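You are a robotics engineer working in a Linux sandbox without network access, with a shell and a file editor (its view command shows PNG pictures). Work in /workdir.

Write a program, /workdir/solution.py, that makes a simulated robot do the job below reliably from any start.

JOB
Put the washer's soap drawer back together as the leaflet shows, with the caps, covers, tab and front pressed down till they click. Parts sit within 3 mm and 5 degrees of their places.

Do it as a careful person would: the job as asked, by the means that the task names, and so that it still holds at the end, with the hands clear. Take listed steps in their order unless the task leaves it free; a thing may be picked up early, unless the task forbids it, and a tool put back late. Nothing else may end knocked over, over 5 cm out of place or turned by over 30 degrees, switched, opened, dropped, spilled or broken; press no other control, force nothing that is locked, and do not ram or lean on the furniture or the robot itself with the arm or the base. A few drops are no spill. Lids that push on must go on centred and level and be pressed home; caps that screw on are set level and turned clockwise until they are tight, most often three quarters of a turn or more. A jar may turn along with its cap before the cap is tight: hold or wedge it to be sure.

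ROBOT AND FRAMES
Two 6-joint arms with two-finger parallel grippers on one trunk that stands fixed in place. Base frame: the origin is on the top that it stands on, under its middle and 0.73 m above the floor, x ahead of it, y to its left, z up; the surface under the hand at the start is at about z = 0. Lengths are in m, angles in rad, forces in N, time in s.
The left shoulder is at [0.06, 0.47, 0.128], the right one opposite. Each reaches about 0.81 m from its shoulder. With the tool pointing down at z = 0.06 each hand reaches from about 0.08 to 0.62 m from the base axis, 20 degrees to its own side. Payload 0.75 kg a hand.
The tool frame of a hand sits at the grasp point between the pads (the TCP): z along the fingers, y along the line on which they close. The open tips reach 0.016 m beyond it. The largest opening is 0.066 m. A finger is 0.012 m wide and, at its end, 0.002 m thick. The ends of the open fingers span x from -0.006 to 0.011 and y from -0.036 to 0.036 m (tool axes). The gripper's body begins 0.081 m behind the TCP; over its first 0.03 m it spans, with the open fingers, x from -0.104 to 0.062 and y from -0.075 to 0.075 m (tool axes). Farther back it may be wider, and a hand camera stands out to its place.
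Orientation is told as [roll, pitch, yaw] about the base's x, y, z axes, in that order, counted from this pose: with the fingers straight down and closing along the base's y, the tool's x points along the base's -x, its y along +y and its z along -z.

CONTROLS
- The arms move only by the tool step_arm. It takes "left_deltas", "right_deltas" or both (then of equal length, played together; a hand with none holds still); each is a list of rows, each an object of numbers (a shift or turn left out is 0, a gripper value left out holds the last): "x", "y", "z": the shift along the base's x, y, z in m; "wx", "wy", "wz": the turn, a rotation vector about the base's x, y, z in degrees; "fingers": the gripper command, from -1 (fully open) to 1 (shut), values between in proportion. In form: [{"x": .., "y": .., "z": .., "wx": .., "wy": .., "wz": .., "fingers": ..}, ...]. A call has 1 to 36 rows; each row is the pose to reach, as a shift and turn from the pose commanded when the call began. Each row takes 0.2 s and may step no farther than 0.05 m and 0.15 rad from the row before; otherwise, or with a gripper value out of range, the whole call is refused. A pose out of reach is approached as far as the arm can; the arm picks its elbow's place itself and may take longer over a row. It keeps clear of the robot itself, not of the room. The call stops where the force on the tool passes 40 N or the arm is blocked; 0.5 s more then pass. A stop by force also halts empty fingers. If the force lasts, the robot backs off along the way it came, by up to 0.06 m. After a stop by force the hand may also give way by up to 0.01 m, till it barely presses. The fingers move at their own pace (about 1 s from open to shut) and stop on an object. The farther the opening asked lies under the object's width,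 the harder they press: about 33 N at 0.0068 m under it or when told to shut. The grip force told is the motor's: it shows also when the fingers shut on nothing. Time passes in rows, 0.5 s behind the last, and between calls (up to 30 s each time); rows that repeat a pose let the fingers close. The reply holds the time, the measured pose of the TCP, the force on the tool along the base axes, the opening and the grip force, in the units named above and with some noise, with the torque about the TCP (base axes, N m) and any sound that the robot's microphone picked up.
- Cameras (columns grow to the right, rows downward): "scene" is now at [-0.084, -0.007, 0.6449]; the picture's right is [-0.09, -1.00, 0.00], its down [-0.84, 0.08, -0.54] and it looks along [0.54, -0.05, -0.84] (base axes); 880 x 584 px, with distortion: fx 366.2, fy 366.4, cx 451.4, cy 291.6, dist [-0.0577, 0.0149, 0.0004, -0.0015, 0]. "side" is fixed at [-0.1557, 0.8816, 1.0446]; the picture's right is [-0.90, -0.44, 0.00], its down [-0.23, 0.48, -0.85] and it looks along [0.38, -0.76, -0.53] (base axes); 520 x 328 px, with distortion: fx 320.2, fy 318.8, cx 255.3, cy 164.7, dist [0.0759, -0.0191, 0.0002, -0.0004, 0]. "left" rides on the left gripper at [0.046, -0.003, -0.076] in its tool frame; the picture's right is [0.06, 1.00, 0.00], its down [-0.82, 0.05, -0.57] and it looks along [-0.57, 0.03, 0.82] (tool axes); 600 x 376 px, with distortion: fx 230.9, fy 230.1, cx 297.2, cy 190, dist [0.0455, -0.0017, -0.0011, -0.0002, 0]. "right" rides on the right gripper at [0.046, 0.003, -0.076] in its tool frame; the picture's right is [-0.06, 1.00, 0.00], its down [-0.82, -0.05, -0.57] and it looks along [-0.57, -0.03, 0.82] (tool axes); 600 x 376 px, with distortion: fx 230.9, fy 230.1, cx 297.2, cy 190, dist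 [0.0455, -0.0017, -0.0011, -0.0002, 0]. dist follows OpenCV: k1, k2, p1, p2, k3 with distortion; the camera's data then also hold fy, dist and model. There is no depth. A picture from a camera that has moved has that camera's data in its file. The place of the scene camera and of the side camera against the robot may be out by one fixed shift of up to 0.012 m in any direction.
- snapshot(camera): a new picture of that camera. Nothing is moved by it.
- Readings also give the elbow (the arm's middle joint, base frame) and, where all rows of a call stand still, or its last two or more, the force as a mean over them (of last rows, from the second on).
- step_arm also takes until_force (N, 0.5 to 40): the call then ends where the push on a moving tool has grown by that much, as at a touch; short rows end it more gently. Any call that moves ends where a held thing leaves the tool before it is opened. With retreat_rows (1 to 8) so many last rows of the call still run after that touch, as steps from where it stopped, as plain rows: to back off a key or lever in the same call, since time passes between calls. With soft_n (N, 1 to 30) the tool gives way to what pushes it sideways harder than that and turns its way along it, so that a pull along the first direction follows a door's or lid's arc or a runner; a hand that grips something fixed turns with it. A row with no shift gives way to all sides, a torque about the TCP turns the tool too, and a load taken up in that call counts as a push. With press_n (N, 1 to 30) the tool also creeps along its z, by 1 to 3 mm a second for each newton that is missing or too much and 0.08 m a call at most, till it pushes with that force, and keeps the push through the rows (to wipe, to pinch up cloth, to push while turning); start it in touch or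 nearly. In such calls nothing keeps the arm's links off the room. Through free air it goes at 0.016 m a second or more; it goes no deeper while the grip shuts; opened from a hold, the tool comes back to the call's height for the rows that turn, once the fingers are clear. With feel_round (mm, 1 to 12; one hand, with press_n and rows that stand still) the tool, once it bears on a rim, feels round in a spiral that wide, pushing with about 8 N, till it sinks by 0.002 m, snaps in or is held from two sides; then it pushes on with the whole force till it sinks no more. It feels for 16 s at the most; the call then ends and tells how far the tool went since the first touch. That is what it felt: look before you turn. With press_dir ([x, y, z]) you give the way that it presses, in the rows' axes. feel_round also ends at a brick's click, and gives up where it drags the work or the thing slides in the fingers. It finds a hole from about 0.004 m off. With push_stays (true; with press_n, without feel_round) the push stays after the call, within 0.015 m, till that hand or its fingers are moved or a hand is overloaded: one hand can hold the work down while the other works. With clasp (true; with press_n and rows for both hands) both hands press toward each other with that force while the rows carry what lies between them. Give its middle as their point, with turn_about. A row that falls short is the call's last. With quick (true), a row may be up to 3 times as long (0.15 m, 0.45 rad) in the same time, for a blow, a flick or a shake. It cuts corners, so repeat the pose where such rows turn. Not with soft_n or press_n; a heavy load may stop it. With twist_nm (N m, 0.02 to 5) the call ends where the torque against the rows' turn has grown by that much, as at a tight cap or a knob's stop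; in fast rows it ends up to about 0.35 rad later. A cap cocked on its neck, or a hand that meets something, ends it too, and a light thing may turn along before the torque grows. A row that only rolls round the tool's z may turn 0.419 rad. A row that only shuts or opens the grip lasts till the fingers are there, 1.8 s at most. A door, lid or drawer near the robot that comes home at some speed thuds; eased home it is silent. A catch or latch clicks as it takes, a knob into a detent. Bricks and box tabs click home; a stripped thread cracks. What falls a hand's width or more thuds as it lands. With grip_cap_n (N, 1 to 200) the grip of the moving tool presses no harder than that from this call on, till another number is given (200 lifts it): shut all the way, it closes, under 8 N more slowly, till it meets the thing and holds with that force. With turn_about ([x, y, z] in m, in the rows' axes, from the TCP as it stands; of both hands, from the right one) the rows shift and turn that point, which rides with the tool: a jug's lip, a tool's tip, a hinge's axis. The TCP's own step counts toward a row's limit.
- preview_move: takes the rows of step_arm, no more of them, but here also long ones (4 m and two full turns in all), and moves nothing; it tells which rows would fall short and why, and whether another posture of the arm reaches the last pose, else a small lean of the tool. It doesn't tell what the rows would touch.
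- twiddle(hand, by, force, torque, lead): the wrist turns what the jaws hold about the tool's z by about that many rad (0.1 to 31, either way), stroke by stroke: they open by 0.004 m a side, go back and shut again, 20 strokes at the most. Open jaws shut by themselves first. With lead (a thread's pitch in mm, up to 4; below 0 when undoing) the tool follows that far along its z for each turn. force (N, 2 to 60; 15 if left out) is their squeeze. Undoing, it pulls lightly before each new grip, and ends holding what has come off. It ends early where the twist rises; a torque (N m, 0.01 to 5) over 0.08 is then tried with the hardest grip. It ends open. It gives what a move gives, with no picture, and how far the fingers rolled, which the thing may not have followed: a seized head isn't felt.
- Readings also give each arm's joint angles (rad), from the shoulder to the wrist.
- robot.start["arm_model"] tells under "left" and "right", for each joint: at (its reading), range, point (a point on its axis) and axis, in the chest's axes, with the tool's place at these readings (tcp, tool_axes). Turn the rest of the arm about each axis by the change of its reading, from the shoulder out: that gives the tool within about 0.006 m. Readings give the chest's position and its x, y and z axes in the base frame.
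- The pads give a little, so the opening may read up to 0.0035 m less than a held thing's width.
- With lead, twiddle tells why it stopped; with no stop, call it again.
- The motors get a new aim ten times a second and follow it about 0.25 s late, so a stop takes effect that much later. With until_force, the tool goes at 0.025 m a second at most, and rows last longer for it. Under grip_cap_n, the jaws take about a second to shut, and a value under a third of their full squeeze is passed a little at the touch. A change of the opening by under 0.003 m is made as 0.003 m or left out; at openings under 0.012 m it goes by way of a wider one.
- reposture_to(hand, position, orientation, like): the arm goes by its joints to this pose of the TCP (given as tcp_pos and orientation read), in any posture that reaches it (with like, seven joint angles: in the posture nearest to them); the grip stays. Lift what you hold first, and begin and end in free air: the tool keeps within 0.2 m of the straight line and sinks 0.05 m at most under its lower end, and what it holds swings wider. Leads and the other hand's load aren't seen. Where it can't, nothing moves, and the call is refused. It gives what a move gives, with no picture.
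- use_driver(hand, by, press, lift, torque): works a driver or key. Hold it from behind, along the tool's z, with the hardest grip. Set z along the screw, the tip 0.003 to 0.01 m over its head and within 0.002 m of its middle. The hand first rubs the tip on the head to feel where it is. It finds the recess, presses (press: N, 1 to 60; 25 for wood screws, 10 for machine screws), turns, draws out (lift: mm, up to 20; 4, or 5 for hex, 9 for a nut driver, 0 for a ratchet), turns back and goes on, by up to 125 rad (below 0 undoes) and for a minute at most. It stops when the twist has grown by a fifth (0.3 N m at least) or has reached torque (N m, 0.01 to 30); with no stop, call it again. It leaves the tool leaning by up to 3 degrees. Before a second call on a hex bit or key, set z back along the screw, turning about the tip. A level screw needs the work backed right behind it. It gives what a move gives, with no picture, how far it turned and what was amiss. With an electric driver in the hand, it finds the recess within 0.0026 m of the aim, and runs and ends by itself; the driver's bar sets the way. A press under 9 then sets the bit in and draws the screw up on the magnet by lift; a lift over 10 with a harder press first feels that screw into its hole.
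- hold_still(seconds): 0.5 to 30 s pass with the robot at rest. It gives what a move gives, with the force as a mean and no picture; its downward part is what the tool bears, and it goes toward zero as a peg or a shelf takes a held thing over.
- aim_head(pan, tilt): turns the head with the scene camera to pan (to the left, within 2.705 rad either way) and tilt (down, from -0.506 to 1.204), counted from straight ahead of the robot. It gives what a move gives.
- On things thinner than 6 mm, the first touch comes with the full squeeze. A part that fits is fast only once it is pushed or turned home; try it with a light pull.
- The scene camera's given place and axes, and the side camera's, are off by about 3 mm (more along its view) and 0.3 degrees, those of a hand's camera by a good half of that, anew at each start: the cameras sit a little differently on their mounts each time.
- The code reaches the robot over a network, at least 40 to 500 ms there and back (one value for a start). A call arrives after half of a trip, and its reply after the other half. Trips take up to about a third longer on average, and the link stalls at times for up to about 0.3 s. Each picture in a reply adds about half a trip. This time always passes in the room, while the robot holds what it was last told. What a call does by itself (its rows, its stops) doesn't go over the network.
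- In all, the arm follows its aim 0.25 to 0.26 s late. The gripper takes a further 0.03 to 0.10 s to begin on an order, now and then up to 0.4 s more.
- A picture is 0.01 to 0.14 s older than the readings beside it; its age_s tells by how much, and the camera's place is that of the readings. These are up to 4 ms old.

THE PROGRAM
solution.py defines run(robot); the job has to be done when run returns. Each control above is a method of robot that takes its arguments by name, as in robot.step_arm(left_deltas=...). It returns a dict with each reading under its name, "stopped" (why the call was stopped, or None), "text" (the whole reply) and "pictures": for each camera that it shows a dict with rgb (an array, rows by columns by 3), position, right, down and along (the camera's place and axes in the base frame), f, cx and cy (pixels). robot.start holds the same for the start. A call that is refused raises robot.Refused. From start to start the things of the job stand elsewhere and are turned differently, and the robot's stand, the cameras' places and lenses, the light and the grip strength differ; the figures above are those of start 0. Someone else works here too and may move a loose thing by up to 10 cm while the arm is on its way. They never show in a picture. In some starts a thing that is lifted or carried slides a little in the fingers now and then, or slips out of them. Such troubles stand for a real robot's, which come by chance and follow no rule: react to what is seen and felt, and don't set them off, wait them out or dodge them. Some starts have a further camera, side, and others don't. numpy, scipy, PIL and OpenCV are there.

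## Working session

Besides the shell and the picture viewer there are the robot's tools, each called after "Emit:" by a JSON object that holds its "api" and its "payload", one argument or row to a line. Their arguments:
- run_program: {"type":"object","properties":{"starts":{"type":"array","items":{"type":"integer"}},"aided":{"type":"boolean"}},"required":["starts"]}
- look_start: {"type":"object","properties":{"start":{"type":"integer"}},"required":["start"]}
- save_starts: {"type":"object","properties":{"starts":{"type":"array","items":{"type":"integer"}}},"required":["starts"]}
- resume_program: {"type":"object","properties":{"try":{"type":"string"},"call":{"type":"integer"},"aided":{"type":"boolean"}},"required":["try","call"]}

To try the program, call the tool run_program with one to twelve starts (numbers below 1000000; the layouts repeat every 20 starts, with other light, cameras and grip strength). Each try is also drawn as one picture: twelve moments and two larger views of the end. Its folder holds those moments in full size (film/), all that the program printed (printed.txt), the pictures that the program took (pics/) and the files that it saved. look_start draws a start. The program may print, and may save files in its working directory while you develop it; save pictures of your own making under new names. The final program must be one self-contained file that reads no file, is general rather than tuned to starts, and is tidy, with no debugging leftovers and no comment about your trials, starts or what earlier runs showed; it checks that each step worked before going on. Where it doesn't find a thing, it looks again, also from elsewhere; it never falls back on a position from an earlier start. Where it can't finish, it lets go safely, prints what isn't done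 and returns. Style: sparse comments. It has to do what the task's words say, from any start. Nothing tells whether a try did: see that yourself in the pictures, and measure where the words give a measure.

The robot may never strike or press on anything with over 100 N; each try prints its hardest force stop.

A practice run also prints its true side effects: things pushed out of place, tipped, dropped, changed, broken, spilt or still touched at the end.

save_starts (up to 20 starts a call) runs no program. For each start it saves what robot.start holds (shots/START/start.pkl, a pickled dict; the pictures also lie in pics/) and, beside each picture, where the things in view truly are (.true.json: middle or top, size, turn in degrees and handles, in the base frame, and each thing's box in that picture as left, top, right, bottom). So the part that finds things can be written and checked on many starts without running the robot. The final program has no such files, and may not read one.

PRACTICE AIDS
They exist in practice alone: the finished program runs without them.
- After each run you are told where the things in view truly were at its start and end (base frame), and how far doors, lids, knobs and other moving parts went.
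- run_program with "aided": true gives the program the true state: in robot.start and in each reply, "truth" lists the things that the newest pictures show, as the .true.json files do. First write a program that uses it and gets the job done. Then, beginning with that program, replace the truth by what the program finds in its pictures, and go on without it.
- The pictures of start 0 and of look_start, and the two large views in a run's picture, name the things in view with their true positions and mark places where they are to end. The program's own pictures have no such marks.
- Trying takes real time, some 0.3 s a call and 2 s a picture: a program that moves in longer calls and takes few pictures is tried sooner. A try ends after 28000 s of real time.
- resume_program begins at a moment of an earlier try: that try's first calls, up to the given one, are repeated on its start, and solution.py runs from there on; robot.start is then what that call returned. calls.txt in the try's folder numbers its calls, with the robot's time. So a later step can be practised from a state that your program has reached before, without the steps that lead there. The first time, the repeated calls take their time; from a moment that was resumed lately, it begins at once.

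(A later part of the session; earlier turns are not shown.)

```bash
cd /workdir/dev; python3 sumry.py 013 | cut -c1-2500
```

```text
== 013_start2 2318s 23:NOTE top True 1.0 | 33:bleach_cap:Lt | 52:bleach_cap:Rs | 82:snap | 93:NOTE top True 1.0 | 101:softener_cap:Lt | 118:softener_cap:Rs | 145:snap | 154:! no hand can bring the softener cover from where it is to i** | 168:softener_cover:Lt | 190:softener_cover:Rs | 209:snap | 218:nofind:left | 231:bleach_cover:Lt | 251:bleach_cover:Rs | 273:snap | 282:nofind:right | 294:right_gate:Rs | 338:left_gate:Rs(24) | 379:liquid_cup:Rs(16) | 397:! the liquid cup did not go in | 399:liquid_cup:Rs(15) | 443:release_tab:Rs | 465:snap | 476:NOTE top True 1.0 | 487:short_cap:Ls | 515:snap | 529:! the front panel is gone | 549:! the hand missed the front panel* | 582:! the front panel is gone | 596:! the hand missed the front panel* | 633:stopped in row 4 (right hand): the held thing left the tool;  | 633:! the right hand was stopped on its way | 660:! the hand missed the front panel | 664:nofind:right | 694:! the front panel could not be made out | 703:stopped in row 3 (right hand): the held thing left the tool;  | 703:! the right hand was stopped on its way | 716:PUT_AWAY front panel | 738:! the front panel is gone** | 777:GAVE UP front panel | 778:END cpu 743.847067191
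== 013_start4 2481s 23:NOTE top True 1.0 | 31:bleach_cap:Lt | 49:bleach_cap:Rs | 72:snap | 84:NOTE top False 0.0 | 95:softener_cap:Lt(50) | 105:NOTE top True 1.0 | 113:softener_cap:Rs | 136:snap | 145:! no hand can bring the softener cover from where it is to i************* | 171:GAVE UP softener cover | 183:bleach_cover:Lt | 203:bleach_cover:Rs | 217:snap | 226:nofind:right | 237:right_gate:Rs | 279:left_gate:Rs(24) | 321:liquid_cup:Rs | 365:release_tab:Rs | 383:snap | 394:NOTE top True 1.0 | 405:short_cap:Ls | 430:snap | 452:! the front panel is gone | 484:! the front panel could not be made out** | 577:! the front panel is gone | 609:! the front panel could not be made out** | 677:nofind:right | 687:front_panel:Rs | 691:! the front panel has slid in the fingers | 693:PUT_AWAY front panel | 715:! the front panel is gone | 726:nofind:right | 738:front_panel:Rs | 743:! the right hand was stopped on its way | 745:front_panel:Rs | 749:! the right hand was stopped on its way | 751:front_panel:Rs | 755:! the right hand was stopped on its way | 756:GAVE UP front panel | 756:PUT_AWAY front panel | 766:END cpu 1231.461189042
== 013_start7 1117s 23:NOTE top True 1.0 | 31:bleach_cap:Lt | 48:bleach_cap:Rs | 81:PRESS bleach cap | 90:snap | 99:NOTE top True 1.0 | 107:softener_cap:Lt | 124:softener_cap:Rs | 152:snap | 158:! no hand can bring the softener cover from where it is to i************* | 184:GAVE UP softener cover | 196:bleach_cover:Lt | 215:bleach_cover:Rs | 235:snap | 244:nofind:right | 255:right_gate:Rs | 298:left_gate:Rs(25) | 335:liquid_cup:Rs | 377:release_tab:Rs | 397:snap | 408:NOTE top True 1.0 | 418:short_cap:Ls | 443:snap | 452:nofind:right | 465:front_panel:Rs | 470:! the right hand was stopped on its way | 472:front_panel:Rs(13) | 476:! the front panel has slid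 in the fingers | 478:front_panel:Rs(14) | 483:! the right hand was stopped on its way | 485:front_panel:Rs(15) | 490:! the right hand was stopped on its way | 492:front_panel:Rs(18) | 497:! the right hand was stopped on its way | 499:front_panel:Rs(19) | 504:! the right hand was stopped on its way | 506:front_panel:Rs(21) | 510:! the front panel has slid in the fingers | 512:front_panel:Rs(18) | 517:! the right hand was stopped on its way | 519:front_panel:Rs(23) | 523:! the front panel has slid in the fingers | 525:front_panel:Rs(23) | 530:! the right hand was stopped on its way | 532:front_panel:Rs(26) | 537:! the right hand was stopped on its way | 539:front_panel:Rs(29) | 544:! the right hand was stopped on its way | 546:front_panel:Rs(32) | 550:! the front panel has slid in the fingers | 552:front_panel:Rs(29) | 570:! the front panel has slid in the fingers | 571:GAVE UP front panel | 571:PUT_AWAY front panel | 584:END cpu 166.309458162
== 013_start8 1310s 23:NOTE top True 1.0 | 33:bleach_cap:Lt | 50:bleach_cap:Rs | 77:PRESS bleach cap | 87:snap | 96:NOTE top True 1.0 | 106:softener_cap:Lt | 126:softener_cap:Rs | 148:snap | 157:! no hand can bring the softener cover from where it is to i************* | 183:GAVE UP softener cover | 195:bleach_cover:Lt | 213:bleach_cover:Rs | 230:snap | 239:nofind:right | 250:right_gate:Rs | 284:nofind:right | 296:left_gate:Rs(24) | 340:liquid_cup:Rs(16) | 367:! the liquid cup does not sit right | 378:! no hand can bring the liquid cup from where it is to its p************ | 420:GAVE UP liquid cup | 433:release_tab:Rs | 448:snap | 459:NOTE top True 1.0 | 459:! no hand can bring the short cap from where it is to its pl | 463:NOTE top True 1.0 | 463:! no hand can bring the short cap from where it is to its pl | 467:NOTE top True 1.0 |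 467:! no hand can bring the short cap from where it is to its pl | 471:NOTE top True 1.0 | 471:! no hand can bring the short cap from where it is to its pl | 475:NOTE top True 1.0 | 475:! no hand can bring the short cap from where it is to its pl | 479:NOTE top True 1.0 | 479:! no hand can bring the short cap from where it is to its pl | 483:NOTE top True 1.0 | 483:! no hand can bring the short cap from where it is to its pl | 487:NOTE top True 1.0 | 487:! no hand can bring the short cap from where it is to its pl | 491:NOTE top True 1.0 | 491:! no hand can bring the short cap from where it is to its pl | 495:NOTE top True 1.0 | 495:! no hand can bring the short cap from where it is to its pl | 499:NOTE top True 1.0 | 499:! no hand can bring the short cap from where it is to its pl | 503:NOTE top True 1.0 | 503:! no hand can bring the short cap from where it is to its pl | 507:NOTE top True 1.0 | 507:! no hand can bring the short cap from where it is to its pl | 511:NOTE top True 1.0 | 511:! no hand can bring the short cap from where it is to its pl | 511:GAVE UP short cap | 521:! no hand can bring the front panel from where it is to its  | 535:front_panel:Rt(60) | 553:front_panel:Rs | 574:snap | 580:END cpu 545.498769561
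```

```bash
cd /workdir; wc dev/src/*; cat dev/build.sh; cat dev/all.py
```

```text
  104   337  2321 dev/src/1_geometry.py
  145  1308  7896 dev/src/2_shapes.py
  220  1599 11130 dev/src/3_pictures.py
   86   673  4650 dev/src/4_things.py
  260  1653 12444 dev/src/5_arms.py
  248  1436 11808 dev/src/6_world.py
  165  1309  9422 dev/src/7_plans.py
  308  1310 13219 dev/src/8_job.py
 1536  9625 72890 total
#!/bin/bash
# build.sh [extra.py ...] : development build; build.sh final : the program alone
cd /workdir/dev
if [ "$1" = final ]; then cat src/[1-9]_*.py > ../solution.py; else cat src/[1-9]_*.py debug.py "$@" > ../solution.py; fi
python3 -m py_compile ../solution.py && wc -l ../solution.py
def main(job): only(job, ['cap','cover','gate','cup','tab','panel'])
```

```bash
cd /workdir; cat dev/src/1_*.py dev/src/2_*.py
```

```text
"""Puts a washer's soap drawer together in the order of its leaflet.

Every part is found and tracked by fitting its edges in the pictures. One filter joins these fits and learns
how far the arms' readings are out. While one hand sets a part in, the other hand's camera watches from the side.
"""
import copy
import itertools
import re

import cv2
import numpy as np
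from scipy.linalg import block_diag
from scipy.spatial.transform import Rotation

MM, DEG = 0.001, np.pi / 180
X, Y, Z = np.eye(3)


class Trouble(Exception):
    """A step did not work out."""


# ---------------------------------------------------------------- poses

def pose(p=(0, 0, 0), R=np.eye(3)):
    T = np.eye(4)
    T[:3, :3], T[:3, 3] = R, p
    return T


def inv(T):
    return pose(-T[:3, :3].T @ T[:3, 3], T[:3, :3].T)


def skew(v):
    return np.array([[0, -v[2], v[1]], [v[2], 0, -v[0]], [-v[1], v[0], 0]])


def turn(v):
    angle = np.sqrt(np.dot(v, v)) + 1e-12
    K = skew(v) / angle
    return np.eye(3) + np.sin(angle) * K + (1 - np.cos(angle)) * K @ K


def turn_of(R):
    return Rotation.from_matrix(R[:3, :3]).as_rotvec()


def twist(d):
    return pose(d[:3], turn(d[3:6]))


def twist_of(T):
    return np.r_[T[:3, 3], turn_of(T)]


def adjoint(T):
    R = T[:3, :3]
    return np.block([[R, skew(T[:3, 3]) @ R], [np.zeros((3, 3)), R]])


def apply(T, P):
    return np.asarray(P) @ T[:3, :3].T + T[:3, 3]


def norm(v):
    return np.linalg.norm(v, axis=-1)


def unit(v):
    return v / (norm(v)[..., None] + 1e-12)


def shifted(T, d):
    return pose(T[:3, 3] + d, T[:3, :3])


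def backed(T, distance):
    return T @ pose(-distance * Z)


def yaw_of(T):
    return np.arctan2(T[..., 1, 0] - T[..., 0, 1], T[..., 0, 0] + T[..., 1, 1])


def angle_between(a, b):
    return np.arccos(np.clip(unit(a) @ unit(b), -1, 1))


def righting(a, b):
    """The least turn that takes direction a to direction b."""
    return turn(unit(np.cross(a, b)) * angle_between(a, b))


def variances(shift, angle):
    return np.diag(np.r_[np.ones(3) * shift * MM, np.ones(3) * angle * DEG] ** 2)


def spread(T, pivot, shift, angle):
    """Covariance, in the axes of pose T, of shifts (mm) along and turns (degrees) about the base's axes at pivot."""
    M = adjoint(inv(T) @ pose(pivot))
    return M @ variances(shift, angle) @ M.T


# ---------------------------------------------------------------- shapes

class Shape:
    """Boxes (x0, x1, y0, y1, z0, z1, bevel), upright rods (x, y, radius, z0, z1, bevel) and holes, in mm.

    hue is (angle, half width, least saturation) for a coloured thing; a grey one has at most the saturation tint.
    Edges below floor or within a circle of corners are too unsharp to be used.
    """

    def __init__(self, boxes=(), rods=(), holes=(), step=2.5, hue=None, tint=0.3, pale=False, floor=-1, corners=()):
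        self.boxes = np.array(boxes, float).reshape(-1, 7) * MM
        self.rods = np.array(rods, float).reshape(-1, 6) * MM
        self.hue, self.tint, self.pale, self.step = hue, tint, pale, step * MM
        rows = [self.box_edges(b) for b in self.boxes]
        for x, y, r, z0, z1, bevel in self.rods:
            rows += [self.ring(x, y, r, z1, bevel, 1, 1), self.ring(x, y, r, z0, bevel, -1, 1)]
        E = np.vstack(rows)
        self.points = E[:, :3]
        self.centre = (self.points.min(0) + self.points.max(0)) / 2
        self.size = np.ptp(self.points, axis=0)
        aside = 0.3 * MM * (E[:, 3:6] - E[:, 6:9])
        keep = (self.distance(E[:, :3] + aside) > 0) & (self.distance(E[:, :3] - aside) > 0) & (E[:, 2] > floor * MM)
        for x, y, r in corners:
            keep &= norm(E[:, :2] / MM - (x, y)) > r
        self.edges = np.vstack([E[keep]] + [self.ring(x * MM, 0, r * MM, z * MM, 0, 1, -1) for x, r, z in holes])
        self.is_hole = np.arange(len(self.edges)) >= keep.sum()

    def with_solid(self, other, at):
        """This shape, partly hidden by another one at a shift."""
        both = copy.copy(self)
        both.boxes = np.vstack([self.boxes, other.boxes + np.r_[np.repeat(at, 2), 0]])
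        both.rods = np.vstack([self.rods, other.rods + np.r_[at[:2], 0, at[2], at[2], 0]])
        return both

    def box_edges(self, b):
        """Rows of point, the normals of its two faces, and bevel."""
        span, rows = b[:6].reshape(3, 2), []
        for (d, i, j), si, sj in itertools.product(((0, 2, 1), (1, 2, 0), (2, 0, 1)), (0, 1), (0, 1)):
            length = span[d, 1] - span[d, 0] - 2 * b[6]
            n = max(1, int(length / self.step))
            E = np.zeros((n, 10))
            E[:, d] = span[d, 0] + b[6] + (np.arange(n) + 0.5) / n * length
            E[:, i], E[:, j] = span[i, si], span[j, sj]
            E[:, 3 + i], E[:, 6 + j], E[:, 9] = 2 * si - 1, 2 * sj - 1, b[6]
            rows.append(E)
        return np.vstack(rows)

    def ring(self, x, y, r, z, bevel, up, out):
        a = np.linspace(0, 2 * np.pi, max(16, int(2 * np.pi * r / self.step)), endpoint=False)
        E = np.zeros((len(a), 10))
        E[:, 0], E[:, 1], E[:, 2] = x + r * np.cos(a), y + r * np.sin(a), z
        E[:, 5], E[:, 6], E[:, 7], E[:, 9] = up, out * np.cos(a), out * np.sin(a), bevel
        return E

    def distance(self, P):
        """How far points are outside the shape; below zero inside."""
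        b, c, P = self.boxes, self.rods, P[:, None]
        boxes = np.maximum(b[:, 0:6:2] - P, P - b[:, 1:6:2])
        rods = np.stack([norm(P[..., :2] - c[:, :2]) - c[:, 2], np.maximum(c[:, 3] - P[..., 2], P[..., 2] - c[:, 4])], 2)
        return np.hstack([norm(np.maximum(d, 0)) + np.minimum(d.max(2), 0) for d in (boxes, rods)]).min(1)

    def hides(self, eye, P, grow):
        """Which of the points P lie behind the shape, seen from eye."""
        d = P - eye
        d = np.where(abs(d) < 1e-9, 1e-9, d)
        g = grow - self.boxes[:, 6:] * 0.3 * (grow < 0)
        t0, t1 = (self.boxes[:, 0:6:2] - g - eye) / d[:, None], (self.boxes[:, 1:6:2] + g - eye) / d[:, None]
        near, far = np.minimum(t0, t1).max(2), np.maximum(t0, t1).min(2)
        hit = ((near < far) & (near < 1) & (far > 0)).any(1)
        for x, y, r, z0, z1, bevel in self.rods:
            g = grow - bevel * 0.3 * (grow < 0)
            e = eye[:2] - (x, y)
            a, b = (d[:, :2] ** 2).sum(1), d[:, :2] @ e
            root = b * b - a * (e @ e - (r + g) ** 2)
            s = np.sqrt(np.maximum(root, 0))
            t0, t1 = (z0 - g - eye[2]) / d[:, 2], (z1 + g - eye[2]) / d[:, 2]
            near, far = np.maximum((-b - s) / a, np.minimum(t0, t1)), np.minimum((s - b) / a, np.maximum(t0, t1))
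            hit |= (root > 0) & (near < far) & (near < 1) & (far > 0)
        return hit

    def contour(self, eye, thin=1):
        """The edge points seen from eye, their directions and outward normals, and which are outline or top."""
        E, hole = self.edges[::thin], self.is_hole[::thin]
        P, A, B, r = E[:, :3], E[:, 3:6], E[:, 6:9], E[:, 9:]
        D, V = np.cross(A, B), unit(eye - P)
        sees_a, sees_b = (A * V).sum(1) > 0, (B * V).sum(1) > 0
        outline = sees_a != sees_b
        N = unit(np.cross(D, V))
        N *= np.sign((N * np.where(outline[:, None], A + B, B)).sum(1))[:, None]
        Q = P + r * (np.where(outline[:, None], N, (A + B) * np.sqrt(0.5)) - A - B)
        sharp = outline | sees_a & (r[:, 0] < 1.05 * MM)
        rows = [(Q, D, N, outline, sees_a & (A[:, 2] > 0.5), hole, sharp)]
        for (x, y, radius, z0, z1, bevel), side in itertools.product(self.rods, (-1, 1)):
            e = eye[:2] - (x, y)
            a = np.arctan2(e[1], e[0]) + side * np.arccos(radius / max(norm(e), radius))
            z = np.linspace(z0 + bevel, z1 - bevel, 14)[1:-1:thin]
            n, yes = np.tile([np.cos(a), np.sin(a), 0], (len(z), 1)), np.ones(len(z), bool)
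            rows.append((n * radius + (x, y, 0) + np.outer(z, Z), n * 0 + Z, n, yes, ~yes, ~yes,
                         yes & (norm(e) > 1.5 * radius)))
        Q, D, N, outline, top, hole, ok = (np.concatenate(c) for c in zip(*rows))
        ok[ok] = ~self.hides(eye, Q[ok], -0.15 * MM)
        Q, D, N, outline, top, hole = (c[ok] for c in (Q, D, N, outline, top, hole))
        if self.hue:
            outline &= hole | ~self.hides(eye, 3 * (Q + 1.2 * MM * N) - 2 * eye, -0.15 * MM)
        return Q, D, N, outline, top


def tube(x0, x1, y0, y1, z0, z1, wall, bevel=0.0):
    return [(x0, x0 + wall, y0, y1, z0, z1, bevel), (x1 - wall, x1, y0, y1, z0, z1, bevel),
            (x0, x1, y0, y0 + wall, z0, z1, bevel), (x0, x1, y1 - wall, y1, z0, z1, bevel)]


def tub_shape():
    boxes = tube(-104, 116, -92, 92, 0, 58, 2.8) + tube(53.8, 82.8, -11.5, 11.5, 0, 54.6, 3)
    boxes += [(-103, 115, -91, 91, 0, 4, 0), (-2.9, 0, -30, 30, 0, 57.8, 0), (27.1, 30, -91, -30, 0, 57.8, 0)]
    for side, slot in ((1, 58.15), (-1, 81.25)):
        boxes += [(-103, 115, *sorted((side * 28.75, side * 31.65)), 0, 57.9, 0)]
        boxes += tube(-116, -102.2, *sorted((side * 41.6, side * 68.6)), 0, 46.2, 2)
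        for x, (y0, y1) in itertools.product((slot - 5.4, slot + 2.8), ((30, 36.6), (84.3, 91))):
            boxes += [(x, x + 2.6, *sorted((side * y0, side * y1)), 0, 52.8, 0.3)]
    boxes += [(-4.6, -1.8, y0, y1, 0, 30, 0.3) for y0, y1 in ((30, 36.6), (84.3, 91))]
    rods = [(x, y, 4.5, 0, 41, 1.5) for x, y in POSTS]
    return Shape(boxes, rods, pale=True, floor=12, corners=[(x, y, 6) for x in (-102, 116) for y in (-92, 92)])


def cover_shape(length, hue):
    x = length / 2
    boxes = [(-x, x, -29.5, 29.5, 8, 10, 0), (2 - x, x - 2, -27.5, 27.5, 0, 8.5, 0), (-3, 25, -6, 6, 6, 26, 2)]
    return Shape(boxes, holes=[(25 - x, 15, 10)], hue=hue)


def cup_shape():
    boxes = tube(-47.5, 47.5, -28, 28, 0, 44, 2.6, 0.8) + [(35.5, 47.5, -13, 13, 30, 74, 2), (-46, 46, -27, 27, 0, 2, 0)]
    return Shape(boxes, [(-12.1, 0, 4, 0, 34, 0.8)], floor=4, corners=[(x, y, 6) for x in (-47, 47) for y in (-28, 28)])


def panel_shape():
    boxes = [(-12.1, 1.9, -100, 100, 0, 82, 3), (-12.5, -11, -60, 60, 13, 33, 0)]
    boxes += [box for y in (-65, 45) for box in ((1, 12, y, y + 20, 52, 58, 0.5), (7, 12, y, y + 20, 26, 57, 0.5))]
    return Shape(boxes, step=3, tint=0.55)


POSTS = ((-29.6, 0), (0.45, -60.4))
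```

```bash
cd /workdir; cat dev/src/3_*.py dev/src/4_*.py
```

```text
# ---------------------------------------------------------------- pictures

def camera_pose(picture):
    u, _, vt = np.linalg.svd(np.array([picture["right"], picture["down"], picture["along"]]).T)
    return pose(picture["position"], u @ vt)


class View:
    """A picture taken from pose T; free marks the pixels that the hands do not cover."""

    def __init__(self, picture, T, balance=1.0):
        self.T = T
        self.image = cv2.GaussianBlur(np.float32(picture["rgb"] * balance), (0, 0), 0.6)
        self.f = np.array([picture["f"], picture.get("fy", picture["f"])])
        self.c = np.array([picture["cx"], picture["cy"]])
        self.dist = np.array(picture.get("dist", [0] * 5), float)
        self.free = np.zeros(self.image.shape[:2], np.uint8)
        self.free[4:-4, 4:-4] = 1

    def project(self, P):
        """The pixels of points given in the camera's axes."""
        z = np.maximum(P[..., 2], 0.005)
        x, y = P[..., 0] / z, P[..., 1] / z
        k1, k2, p1, p2, _ = self.dist.tolist()
        r = np.minimum(x * x + y * y, 3.0)
        k = 1 + r * (k1 + k2 * r) + 2 * (p1 * y + p2 * x)
        return np.stack([x * k + p2 * r, y * k + p1 * r], -1) * self.f + self.c

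    def pixels(self, P):
        return self.project(apply(inv(self.T), P))

    def on_plane(self, uv, z):
        K = np.array([[self.f[0], 0, self.c[0]], [0, self.f[1], self.c[1]], [0, 0, 1]])
        xy = cv2.undistortPoints(np.array(uv, float).reshape(-1, 1, 2), K, self.dist).reshape(-1, 2)
        d = np.c_[xy, np.ones(len(xy))] @ self.T[:3, :3].T
        return self.T[:3, 3] + d * ((z - self.T[2, 3]) / np.minimum(d[:, 2], -1e-3))[:, None]

    def index(self, uv):
        h, w = self.free.shape
        return np.clip(uv[..., 1] + 0.5, 0, h - 1).astype(int), np.clip(uv[..., 0] + 0.5, 0, w - 1).astype(int)

    def sees(self, uv):
        return self.free[self.index(uv)] > 0

    def sample(self, uv):
        uv = np.float32(uv)
        return cv2.remap(self.image, uv[..., 0], uv[..., 1], cv2.INTER_LINEAR, borderMode=cv2.BORDER_REPLICATE)

    def cover(self, P):
        """Takes the hull of the points P out of use."""
        P = apply(inv(self.T), P)
        if (P[:, 2] > 0.01).sum() > 2:
            hull = cv2.convexHull(np.int32(np.clip(self.project(P[P[:, 2] > 0.01]), -5000, 5000)))
            cv2.fillConvexPoly(self.free, hull, 0)
            cv2.polylines(self.free, [hull], True, 0, 6)


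def colour_match(rgb, shape):
    """How well colours suit a shape, from 0 to 1."""
    hsv = cv2.cvtColor(np.ascontiguousarray(rgb, np.float32), cv2.COLOR_RGB2HSV)
    if not shape.hue:
        return np.clip((shape.tint - hsv[..., 1]) / 0.1, 0, 1)
    angle, width, least = shape.hue
    off = abs((hsv[..., 0] - angle + 180) % 360 - 180)
    return np.clip((width - off) / 10 + 0.5, 0, 1) * np.clip((hsv[..., 1] - least) / 0.12 + 0.5, 0, 1)


def edge_candidates(view, shape, uv, n, outline, top, reach, most=5):
    """Places and strengths of the likeliest edges along each normal n."""
    s = np.arange(-reach - 3, reach + 3.01, 0.5)
    line, side = uv[:, None] + s[:, None] * n[:, None], n[:, None, ::-1] * (1, -1)
    c = (view.sample(line) + view.sample(line + side) + view.sample(line - side)) / 3
    step = c[:, 7:-5] - c[:, 5:-7]
    g = norm(step) / np.sqrt(3)
    w = g / (g + 4 + 0.05 * c[:, 6:-6].mean(2))
    m = colour_match(c, shape)
    if shape.hue:
        inner, outer = np.maximum(m[:, 2:-10], m[:, :-12]), np.minimum(m[:, 10:-2], m[:, 12:])
        w *= inner * np.where(outline[:, None], 1 - 0.75 * outer, 0.7 * outer)
    else:
        w *= m[:, 3:-9] * np.where(shape.pale & top[:, None] & (step.sum(2) > 0), 0.25, 1)
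    a, b, e = g[:, :-2], g[:, 1:-1], g[:, 2:]
    w = w[:, 1:-1] * ((b > a) & (b >= e))
    at = s[7:-7] + 0.25 * (a - e) / np.minimum(a - 2 * b + e, -1e-6)
    best = np.argsort(-w, axis=1)[:, :most]
    at, w = np.take_along_axis(at, best, 1), np.take_along_axis(w, best, 1)
    at = np.where(w > 0, at, 0)
    return at, w ** 2 * view.sees(uv[:, None] + at[..., None] * n[:, None])


def trace(view, shape, T, others=(), thin=1):
    """A shape's visible edge points: pixels, normals, outline and top flags, and how they move with its pose."""
    C = inv(view.T) @ T
    Q, D, N, outline, top = shape.contour(inv(C)[:3, 3], thin)
    P = apply(C, Q)
    uv = view.project(P)
    ok = view.sees(uv) & (P[:, 2] > 0.02)
    for other, place in others:
        O = inv(place) @ view.T
        ok[ok] = ~other.hides(O[:3, 3], apply(O, P[ok] * 0.98), 0.7 * MM)
    Q, D, N, outline, top, P, uv = (a[ok] for a in (Q, D, N, outline, top, P, uv))
    G = np.stack([view.project(P + 1e-5 * axis) - uv for axis in C[:3, :3].T], 2) / 1e-5
    n = unit(np.einsum("nij,nj->ni", G, D))[:, ::-1] * (1, -1)
    J = np.einsum("ni,nij->nj", n, G)
    sign = np.sign((J * N).sum(1))[:, None]
    return uv, n * sign, outline, top, np.c_[J * sign, np.cross(Q, J * sign), outline | top]


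def settle(J, at, w, info, offset, d, widths):
    """Soft assignment of edges under a shrinking window, from several seeds d at once."""
    JJ = (J[:, :, None] * J[:, None]).reshape(len(J), -1)
    for width in widths:
        r = np.float32(at - (d @ J.T)[..., None])
        p = w * np.exp(r * r * np.float32(-0.5 / width ** 2))
        total = p.sum(2)
        scale = 0.15 / width ** 2 / (total + 0.08)
        H = ((total * scale) @ JJ).reshape(-1, *info.shape) + info
        d = d + np.linalg.solve(H, (((p * r).sum(2) * scale) @ J - (d + offset) @ info)[..., None])[..., 0]
    support = 0.15 * np.log1p(total / 0.08).sum(1)
    return d, support, support - 0.5 * ((d + offset) @ info * (d + offset)).sum(1), H


class Fit:
    """A pose with its covariance, the number and share of edge points found, and their support."""

    def __init__(self, T, cov=None, count=0, share=0.0, support=0.0, score=-np.inf):
        self.T, self.cov, self.count, self.share, self.support, self.score = T, cov, count, share, support, score


def fit(view, shape, T0, cov, others=()):
    """The pose near T0 (covariance cov, in its own axes) at which a shape best suits the picture.

    A seventh unknown lets all edges swell or shrink with the camera's blur.
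    """
    cov = block_diag(cov, 0.3 ** 2)
    info, best, starts = np.linalg.inv(cov), Fit(T0), [T0]
    uv, n, outline, top, J = trace(view, shape, T0, others, 1 + len(shape.edges) // 700)
    if len(J) < 8:
        return best
    reach = int(min(40, 3 * np.sqrt(np.percentile((J @ cov * J).sum(1), 80))))
    if reach > 5:
        at, w = edge_candidates(view, shape, uv, n, outline, top, reach)
        d = np.random.default_rng(0).normal(size=(20 + 2 * reach, 7)) @ np.linalg.cholesky(cov).T
        d *= np.minimum(1, 0.8 * reach / np.percentile(abs(d @ J.T), 80, axis=1))[:, None]
        d[0] = 0
        d, _, score, _ = settle(J, at, w, info, 0, d, np.repeat([min(5, reach / 3), min(4, reach / 3), 2.5, 2, 1.5, 1.2], 2))
        picks = []
        for e in d[np.argsort(-score)]:
            if len(picks) < 3 and all(np.sqrt(np.mean((J @ (e - p)) ** 2)) > 1.5 for p in picks):
                picks.append(e)
        starts = [T0 @ twist(e) for e in picks]
    for T in starts:
        for span, widths in ((6, [2.5, 2, 2, 1.5, 1.5, 1, 1]), (3, [1, 1, 0.7, 0.7, 0.7])):
            uv, n, outline, top, J = trace(view, shape, T, others)
            if len(J) < 8:
                break
            at, w = edge_candidates(view, shape, uv, n, outline, top, span)
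            d, support, score, H = settle(J, at, w, info, np.r_[twist_of(inv(T0) @ T), 0], np.zeros((1, 7)), widths)
            T = T @ twist(d[0])
        else:
            found = ((abs(at - (J @ d[0])[:, None]) < 1.0) & (w > 0.1)).any(1)
            share = found[outline].sum() / max(outline.sum(), 8) if shape.hue else found.mean()
            if score[0] > best.score:
                best = Fit(T, np.linalg.inv(H[0])[:6, :6], found.sum(), share, support[0], score[0])
    return best


def edge_maps(view, shape, match, slack):
    """For eight directions, how strong an edge lies near each pixel."""
    image = match[..., None] * 100 if shape.hue else view.image
    gx, gy = (cv2.Sobel(image, cv2.CV_32F, *d).reshape(image.shape) / 4 for d in ((1, 0), (0, 1)))
    xx, yy, xy = (gx * gx).mean(2), (gy * gy).mean(2), (gx * gy).mean(2)
    g, direction = np.sqrt(xx + yy), np.arctan2(2 * xy, xx - yy)
    strength = g / (g + (40 if shape.hue else 6 + 0.08 * image.mean(2))) * view.free
    maps = [cv2.dilate(strength * np.float32(np.cos(direction - k * np.pi / 4).clip(0) ** 2), np.ones((3, 3)))
            for k in range(8)]
    return np.array([cv2.GaussianBlur(m, (0, 0), slack) for m in maps])


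def search(view, shape, rests, level, allowed, most=6):
    """Likely poses of a shape that rests on a level in one of the given turns, where allowed(points) lets it."""
    match = colour_match(view.image, shape)
    body = cv2.erode(np.uint8(match > 0.5) & view.free, np.ones((3, 3)))
    pixels = np.argwhere(body)[:, ::-1]
    length = max(shape.size)
    cell = np.clip(length / 35, 0.003, 0.008)
    found, maps = [], None
    for rest in rests if len(pixels) else ():
        height = np.ptp(shape.points @ rest[2]) / 2 + level
        spots = view.on_plane(pixels, height)
        spots = np.unique(np.round(spots[allowed(spots), :2] / cell), axis=0) * cell
        spots = np.c_[spots, np.full(len(spots), height)]
        if not len(spots):
            continue
        far = norm(spots.mean(0) - view.T[:3, 3])
        if maps is None:
            maps = edge_maps(view, shape, match, 0.5 * cell * view.f[0] / far)
        tiles = np.unique(np.floor(spots / (0.25 * far)), axis=0, return_inverse=True)[1].ravel()
        radius = np.hypot(*((shape.points - shape.centre) @ rest[:2].T).T).max()
        for yaw in np.linspace(0, 2 * np.pi, int(np.clip(np.pi * radius / cell, 16, 72)), endpoint=False):
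            R = turn(yaw * Z) @ rest
            for tile in range(tiles.max() + 1):
                here = spots[tiles == tile]
                eye = (view.T[:3, 3] - here.mean(0)) @ R + shape.centre
                Q, D, _, outline, _ = shape.contour(eye, 1 + len(shape.edges) // 250)
                Q, D = ((a[outline] if shape.hue else a) @ R.T for a in (Q - shape.centre, D))
                along = view.pixels(here.mean(0) + Q + MM * D) - view.pixels(here.mean(0) + Q)
                bins = np.round(np.arctan2(along[:, 0], -along[:, 1]) / (np.pi / 8)).astype(int) % 8
                at = view.index(view.pixels(here[:, None] + Q))
                score = maps[(bins, *at)].sum(1) / np.sqrt(view.free[at].sum(1) + 0.3 * len(Q) + 1) / np.sqrt(len(Q) + 1)
                found += [(score[i], pose(here[i] - R @ shape.centre, R)) for i in np.argsort(-score)[:2]]
    picks, probes = [], shape.centre + (np.eye(3) - 1 / 3) * shape.size * (1 if len(shape.boxes) else Z)
    for _, T in sorted(found, key=lambda f: -f[0]):
        if all(norm(apply(T, probes) - apply(other, probes)).max() > 2.5 * cell for other in picks):
            picks.append(T)
            if len(picks) == most:
                break
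    return picks


# ---------------------------------------------------------------- things

UPRIGHT = [np.eye(3)]


def tipped(axis, *degrees):
    return [turn(a * DEG * axis) for a in degrees]


class Thing:
    """A shape and, once found, its pose T: in the base frame, or in that of its holder.

    It can be set down in the turns stands, and may also be found in the turns lies; spins counts the turns about its z
    that look alike. A part has a seat (mm) in its host and begins to enter it at the height travel above that.
    It has grips (point, closing axis, width, cost) and, if it clicks, a point to be pressed on.
    """

    def __init__(self, name, shape, stands=UPRIGHT, lies=(), spins=1, host=None, seat=(0, 0, 0), travel=0, grips=(),
                 button=None):
        self.name, self.shape, self.stands, self.lies, self.spins, self.host = name, shape, stands, lies, spins, host
        self.seat, self.travel = pose(np.array(seat) * MM), travel * MM
        self.grips = [(np.array(point) * MM, axis, width * MM, cost) for point, axis, width, cost in grips]
        self.button = None if button is None else np.array(button) * MM
        self.round, self.looks = not len(shape.boxes), shape
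        self.T = self.holder = self.span = None
        self.last_seen, self.inspected, self.top_known, self.home = np.array([0.35, 0, 0]), False, False, False

    def place(self):
        return self.holder.place() @ self.T if self.holder else self.T

    def goal(self):
        return self.host.place() @ self.seat

    def middle(self):
        return self.last_seen if self.T is None else apply(self.place(), self.shape.centre)

    def lowest(self, T):
        return apply(T, self.shape.points)[:, 2].min()

    def spun(self, T):
        return [T @ pose(R=turn(2 * np.pi * k / self.spins * Z)) for k in range(self.spins)]

    def spun_like(self, T, goal):
        return min(self.spun(T), key=lambda S: norm(turn_of(inv(S) @ goal)))

    def is_near(self, T, goal, shift, angle):
        """Whether the poses T and goal differ by less than so many mm and degrees, spins aside."""
        askew = angle_between(T[:3, 2], goal[:3, 2]) if self.round else norm(turn_of(inv(self.spun_like(T, goal)) @ goal))
        return norm(apply(T, self.shape.centre) - apply(goal, self.shape.centre)) < shift * MM and askew < angle * DEG


def cap(name, radius, height, hue, host, seat, travel):
    return Thing(name, Shape(rods=[(0, 0, radius, 0, height, 1.5)], hue=hue, step=2), tipped(Y, 0, 90), (), 24,
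                 host, seat, travel, [((0, 0, height - 13), Y, 2 * radius, 0)], (0, 0, height))


def cover(name, length, hue, tub, y):
    return Thing(name, cover_shape(length, hue), UPRIGHT, tipped(Y, 180) + tipped(X, 146, -146), 1,
                 tub, (length / 2 - 102, y, 51), 7, [((9, 0, 17), Y, 12, 0)], (4, 0, 26))


def gate(name, tub, x, y):
    shape = Shape([(-2, 2, -28, 28, 0, 52, 0), (-6, 6, -12, 12, 51, 72, 1.5)], hue=(266, 24, 0.25))
    return Thing(name, shape, tipped(Y, 86), tipped(Y, 0, 35, 65, 105), 2, tub, (x, y, 4), 54,
                 [((0, 0, 61), X, 12, 0), ((0, 0, 63), Y, 24, 1)])


def make_things():
    """The tub, the leaflet, and the parts in the leaflet's order."""
    tub = Thing("tub", tub_shape())
    leaflet = Thing("leaflet", Shape([(0, 3, -210, 210, 0, 306, 0)], step=8, pale=True), tipped(Y, 29))
    cup = Thing("liquid cup", cup_shape(), tipped(X, 0, 90, -90), tipped(Y, 90, -90, -160), 1, tub, (-53, 60.4, 4), 54,
                [((41.5, 0, 62), Y, 26, 0), ((41.5, 0, 62), X, 12, 1)])
    tab_shape = Shape([(-21, 21, -14, 14, 14, 28, 2.5), (-10.5, 10.5, -7.5, 7.5, 0, 15, 0.5)], hue=(24, 14, 0.62), step=2)
    tab = Thing("release tab", tab_shape, tipped(X, 0, 90), tipped(X, 67, 180) + tipped(Y, 55, 90), 2, tub, (68.3, 0, 41), 14,
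                [((0, 0, 20), Y, 28, 0), ((0, 0, 20), X, 42, 1)], (0, 0, 28))
    panel = Thing("front panel", panel_shape(), UPRIGHT, tipped(Y, 90, -90, 20, -20, 40, -40, 65, -65), 1,
                  tub, (-118.5, 0, 0), 22, [((-5.1, 0, 70), X, 14, 0)] + [((9, y, 46), Y, 20, 2) for y in (-55, 55)], (-5.1, 0, 82))
    teal, yellow, blue, green = (180, 16, 0.25), (50, 14, 0.35), (210, 16, 0.42), (125, 35, 0.25)
    parts = [cap(f"{column} cap", 10, 42, teal, tub, (*post, 6), 35) for column, post in zip(("bleach", "softener"), POSTS)]
    parts += [cover("softener cover", 130, blue, tub, -60.4), cover("bleach cover", 100, green, tub, 0),
              gate("right gate", tub, 81.25, -60.4), gate("left gate", tub, 58.15, 60.4), cup,
              tab, cap("short cap", 9, 36, yellow, cup, (-12.1, 0, 6), 28), panel]
    return tub, leaflet, parts
```

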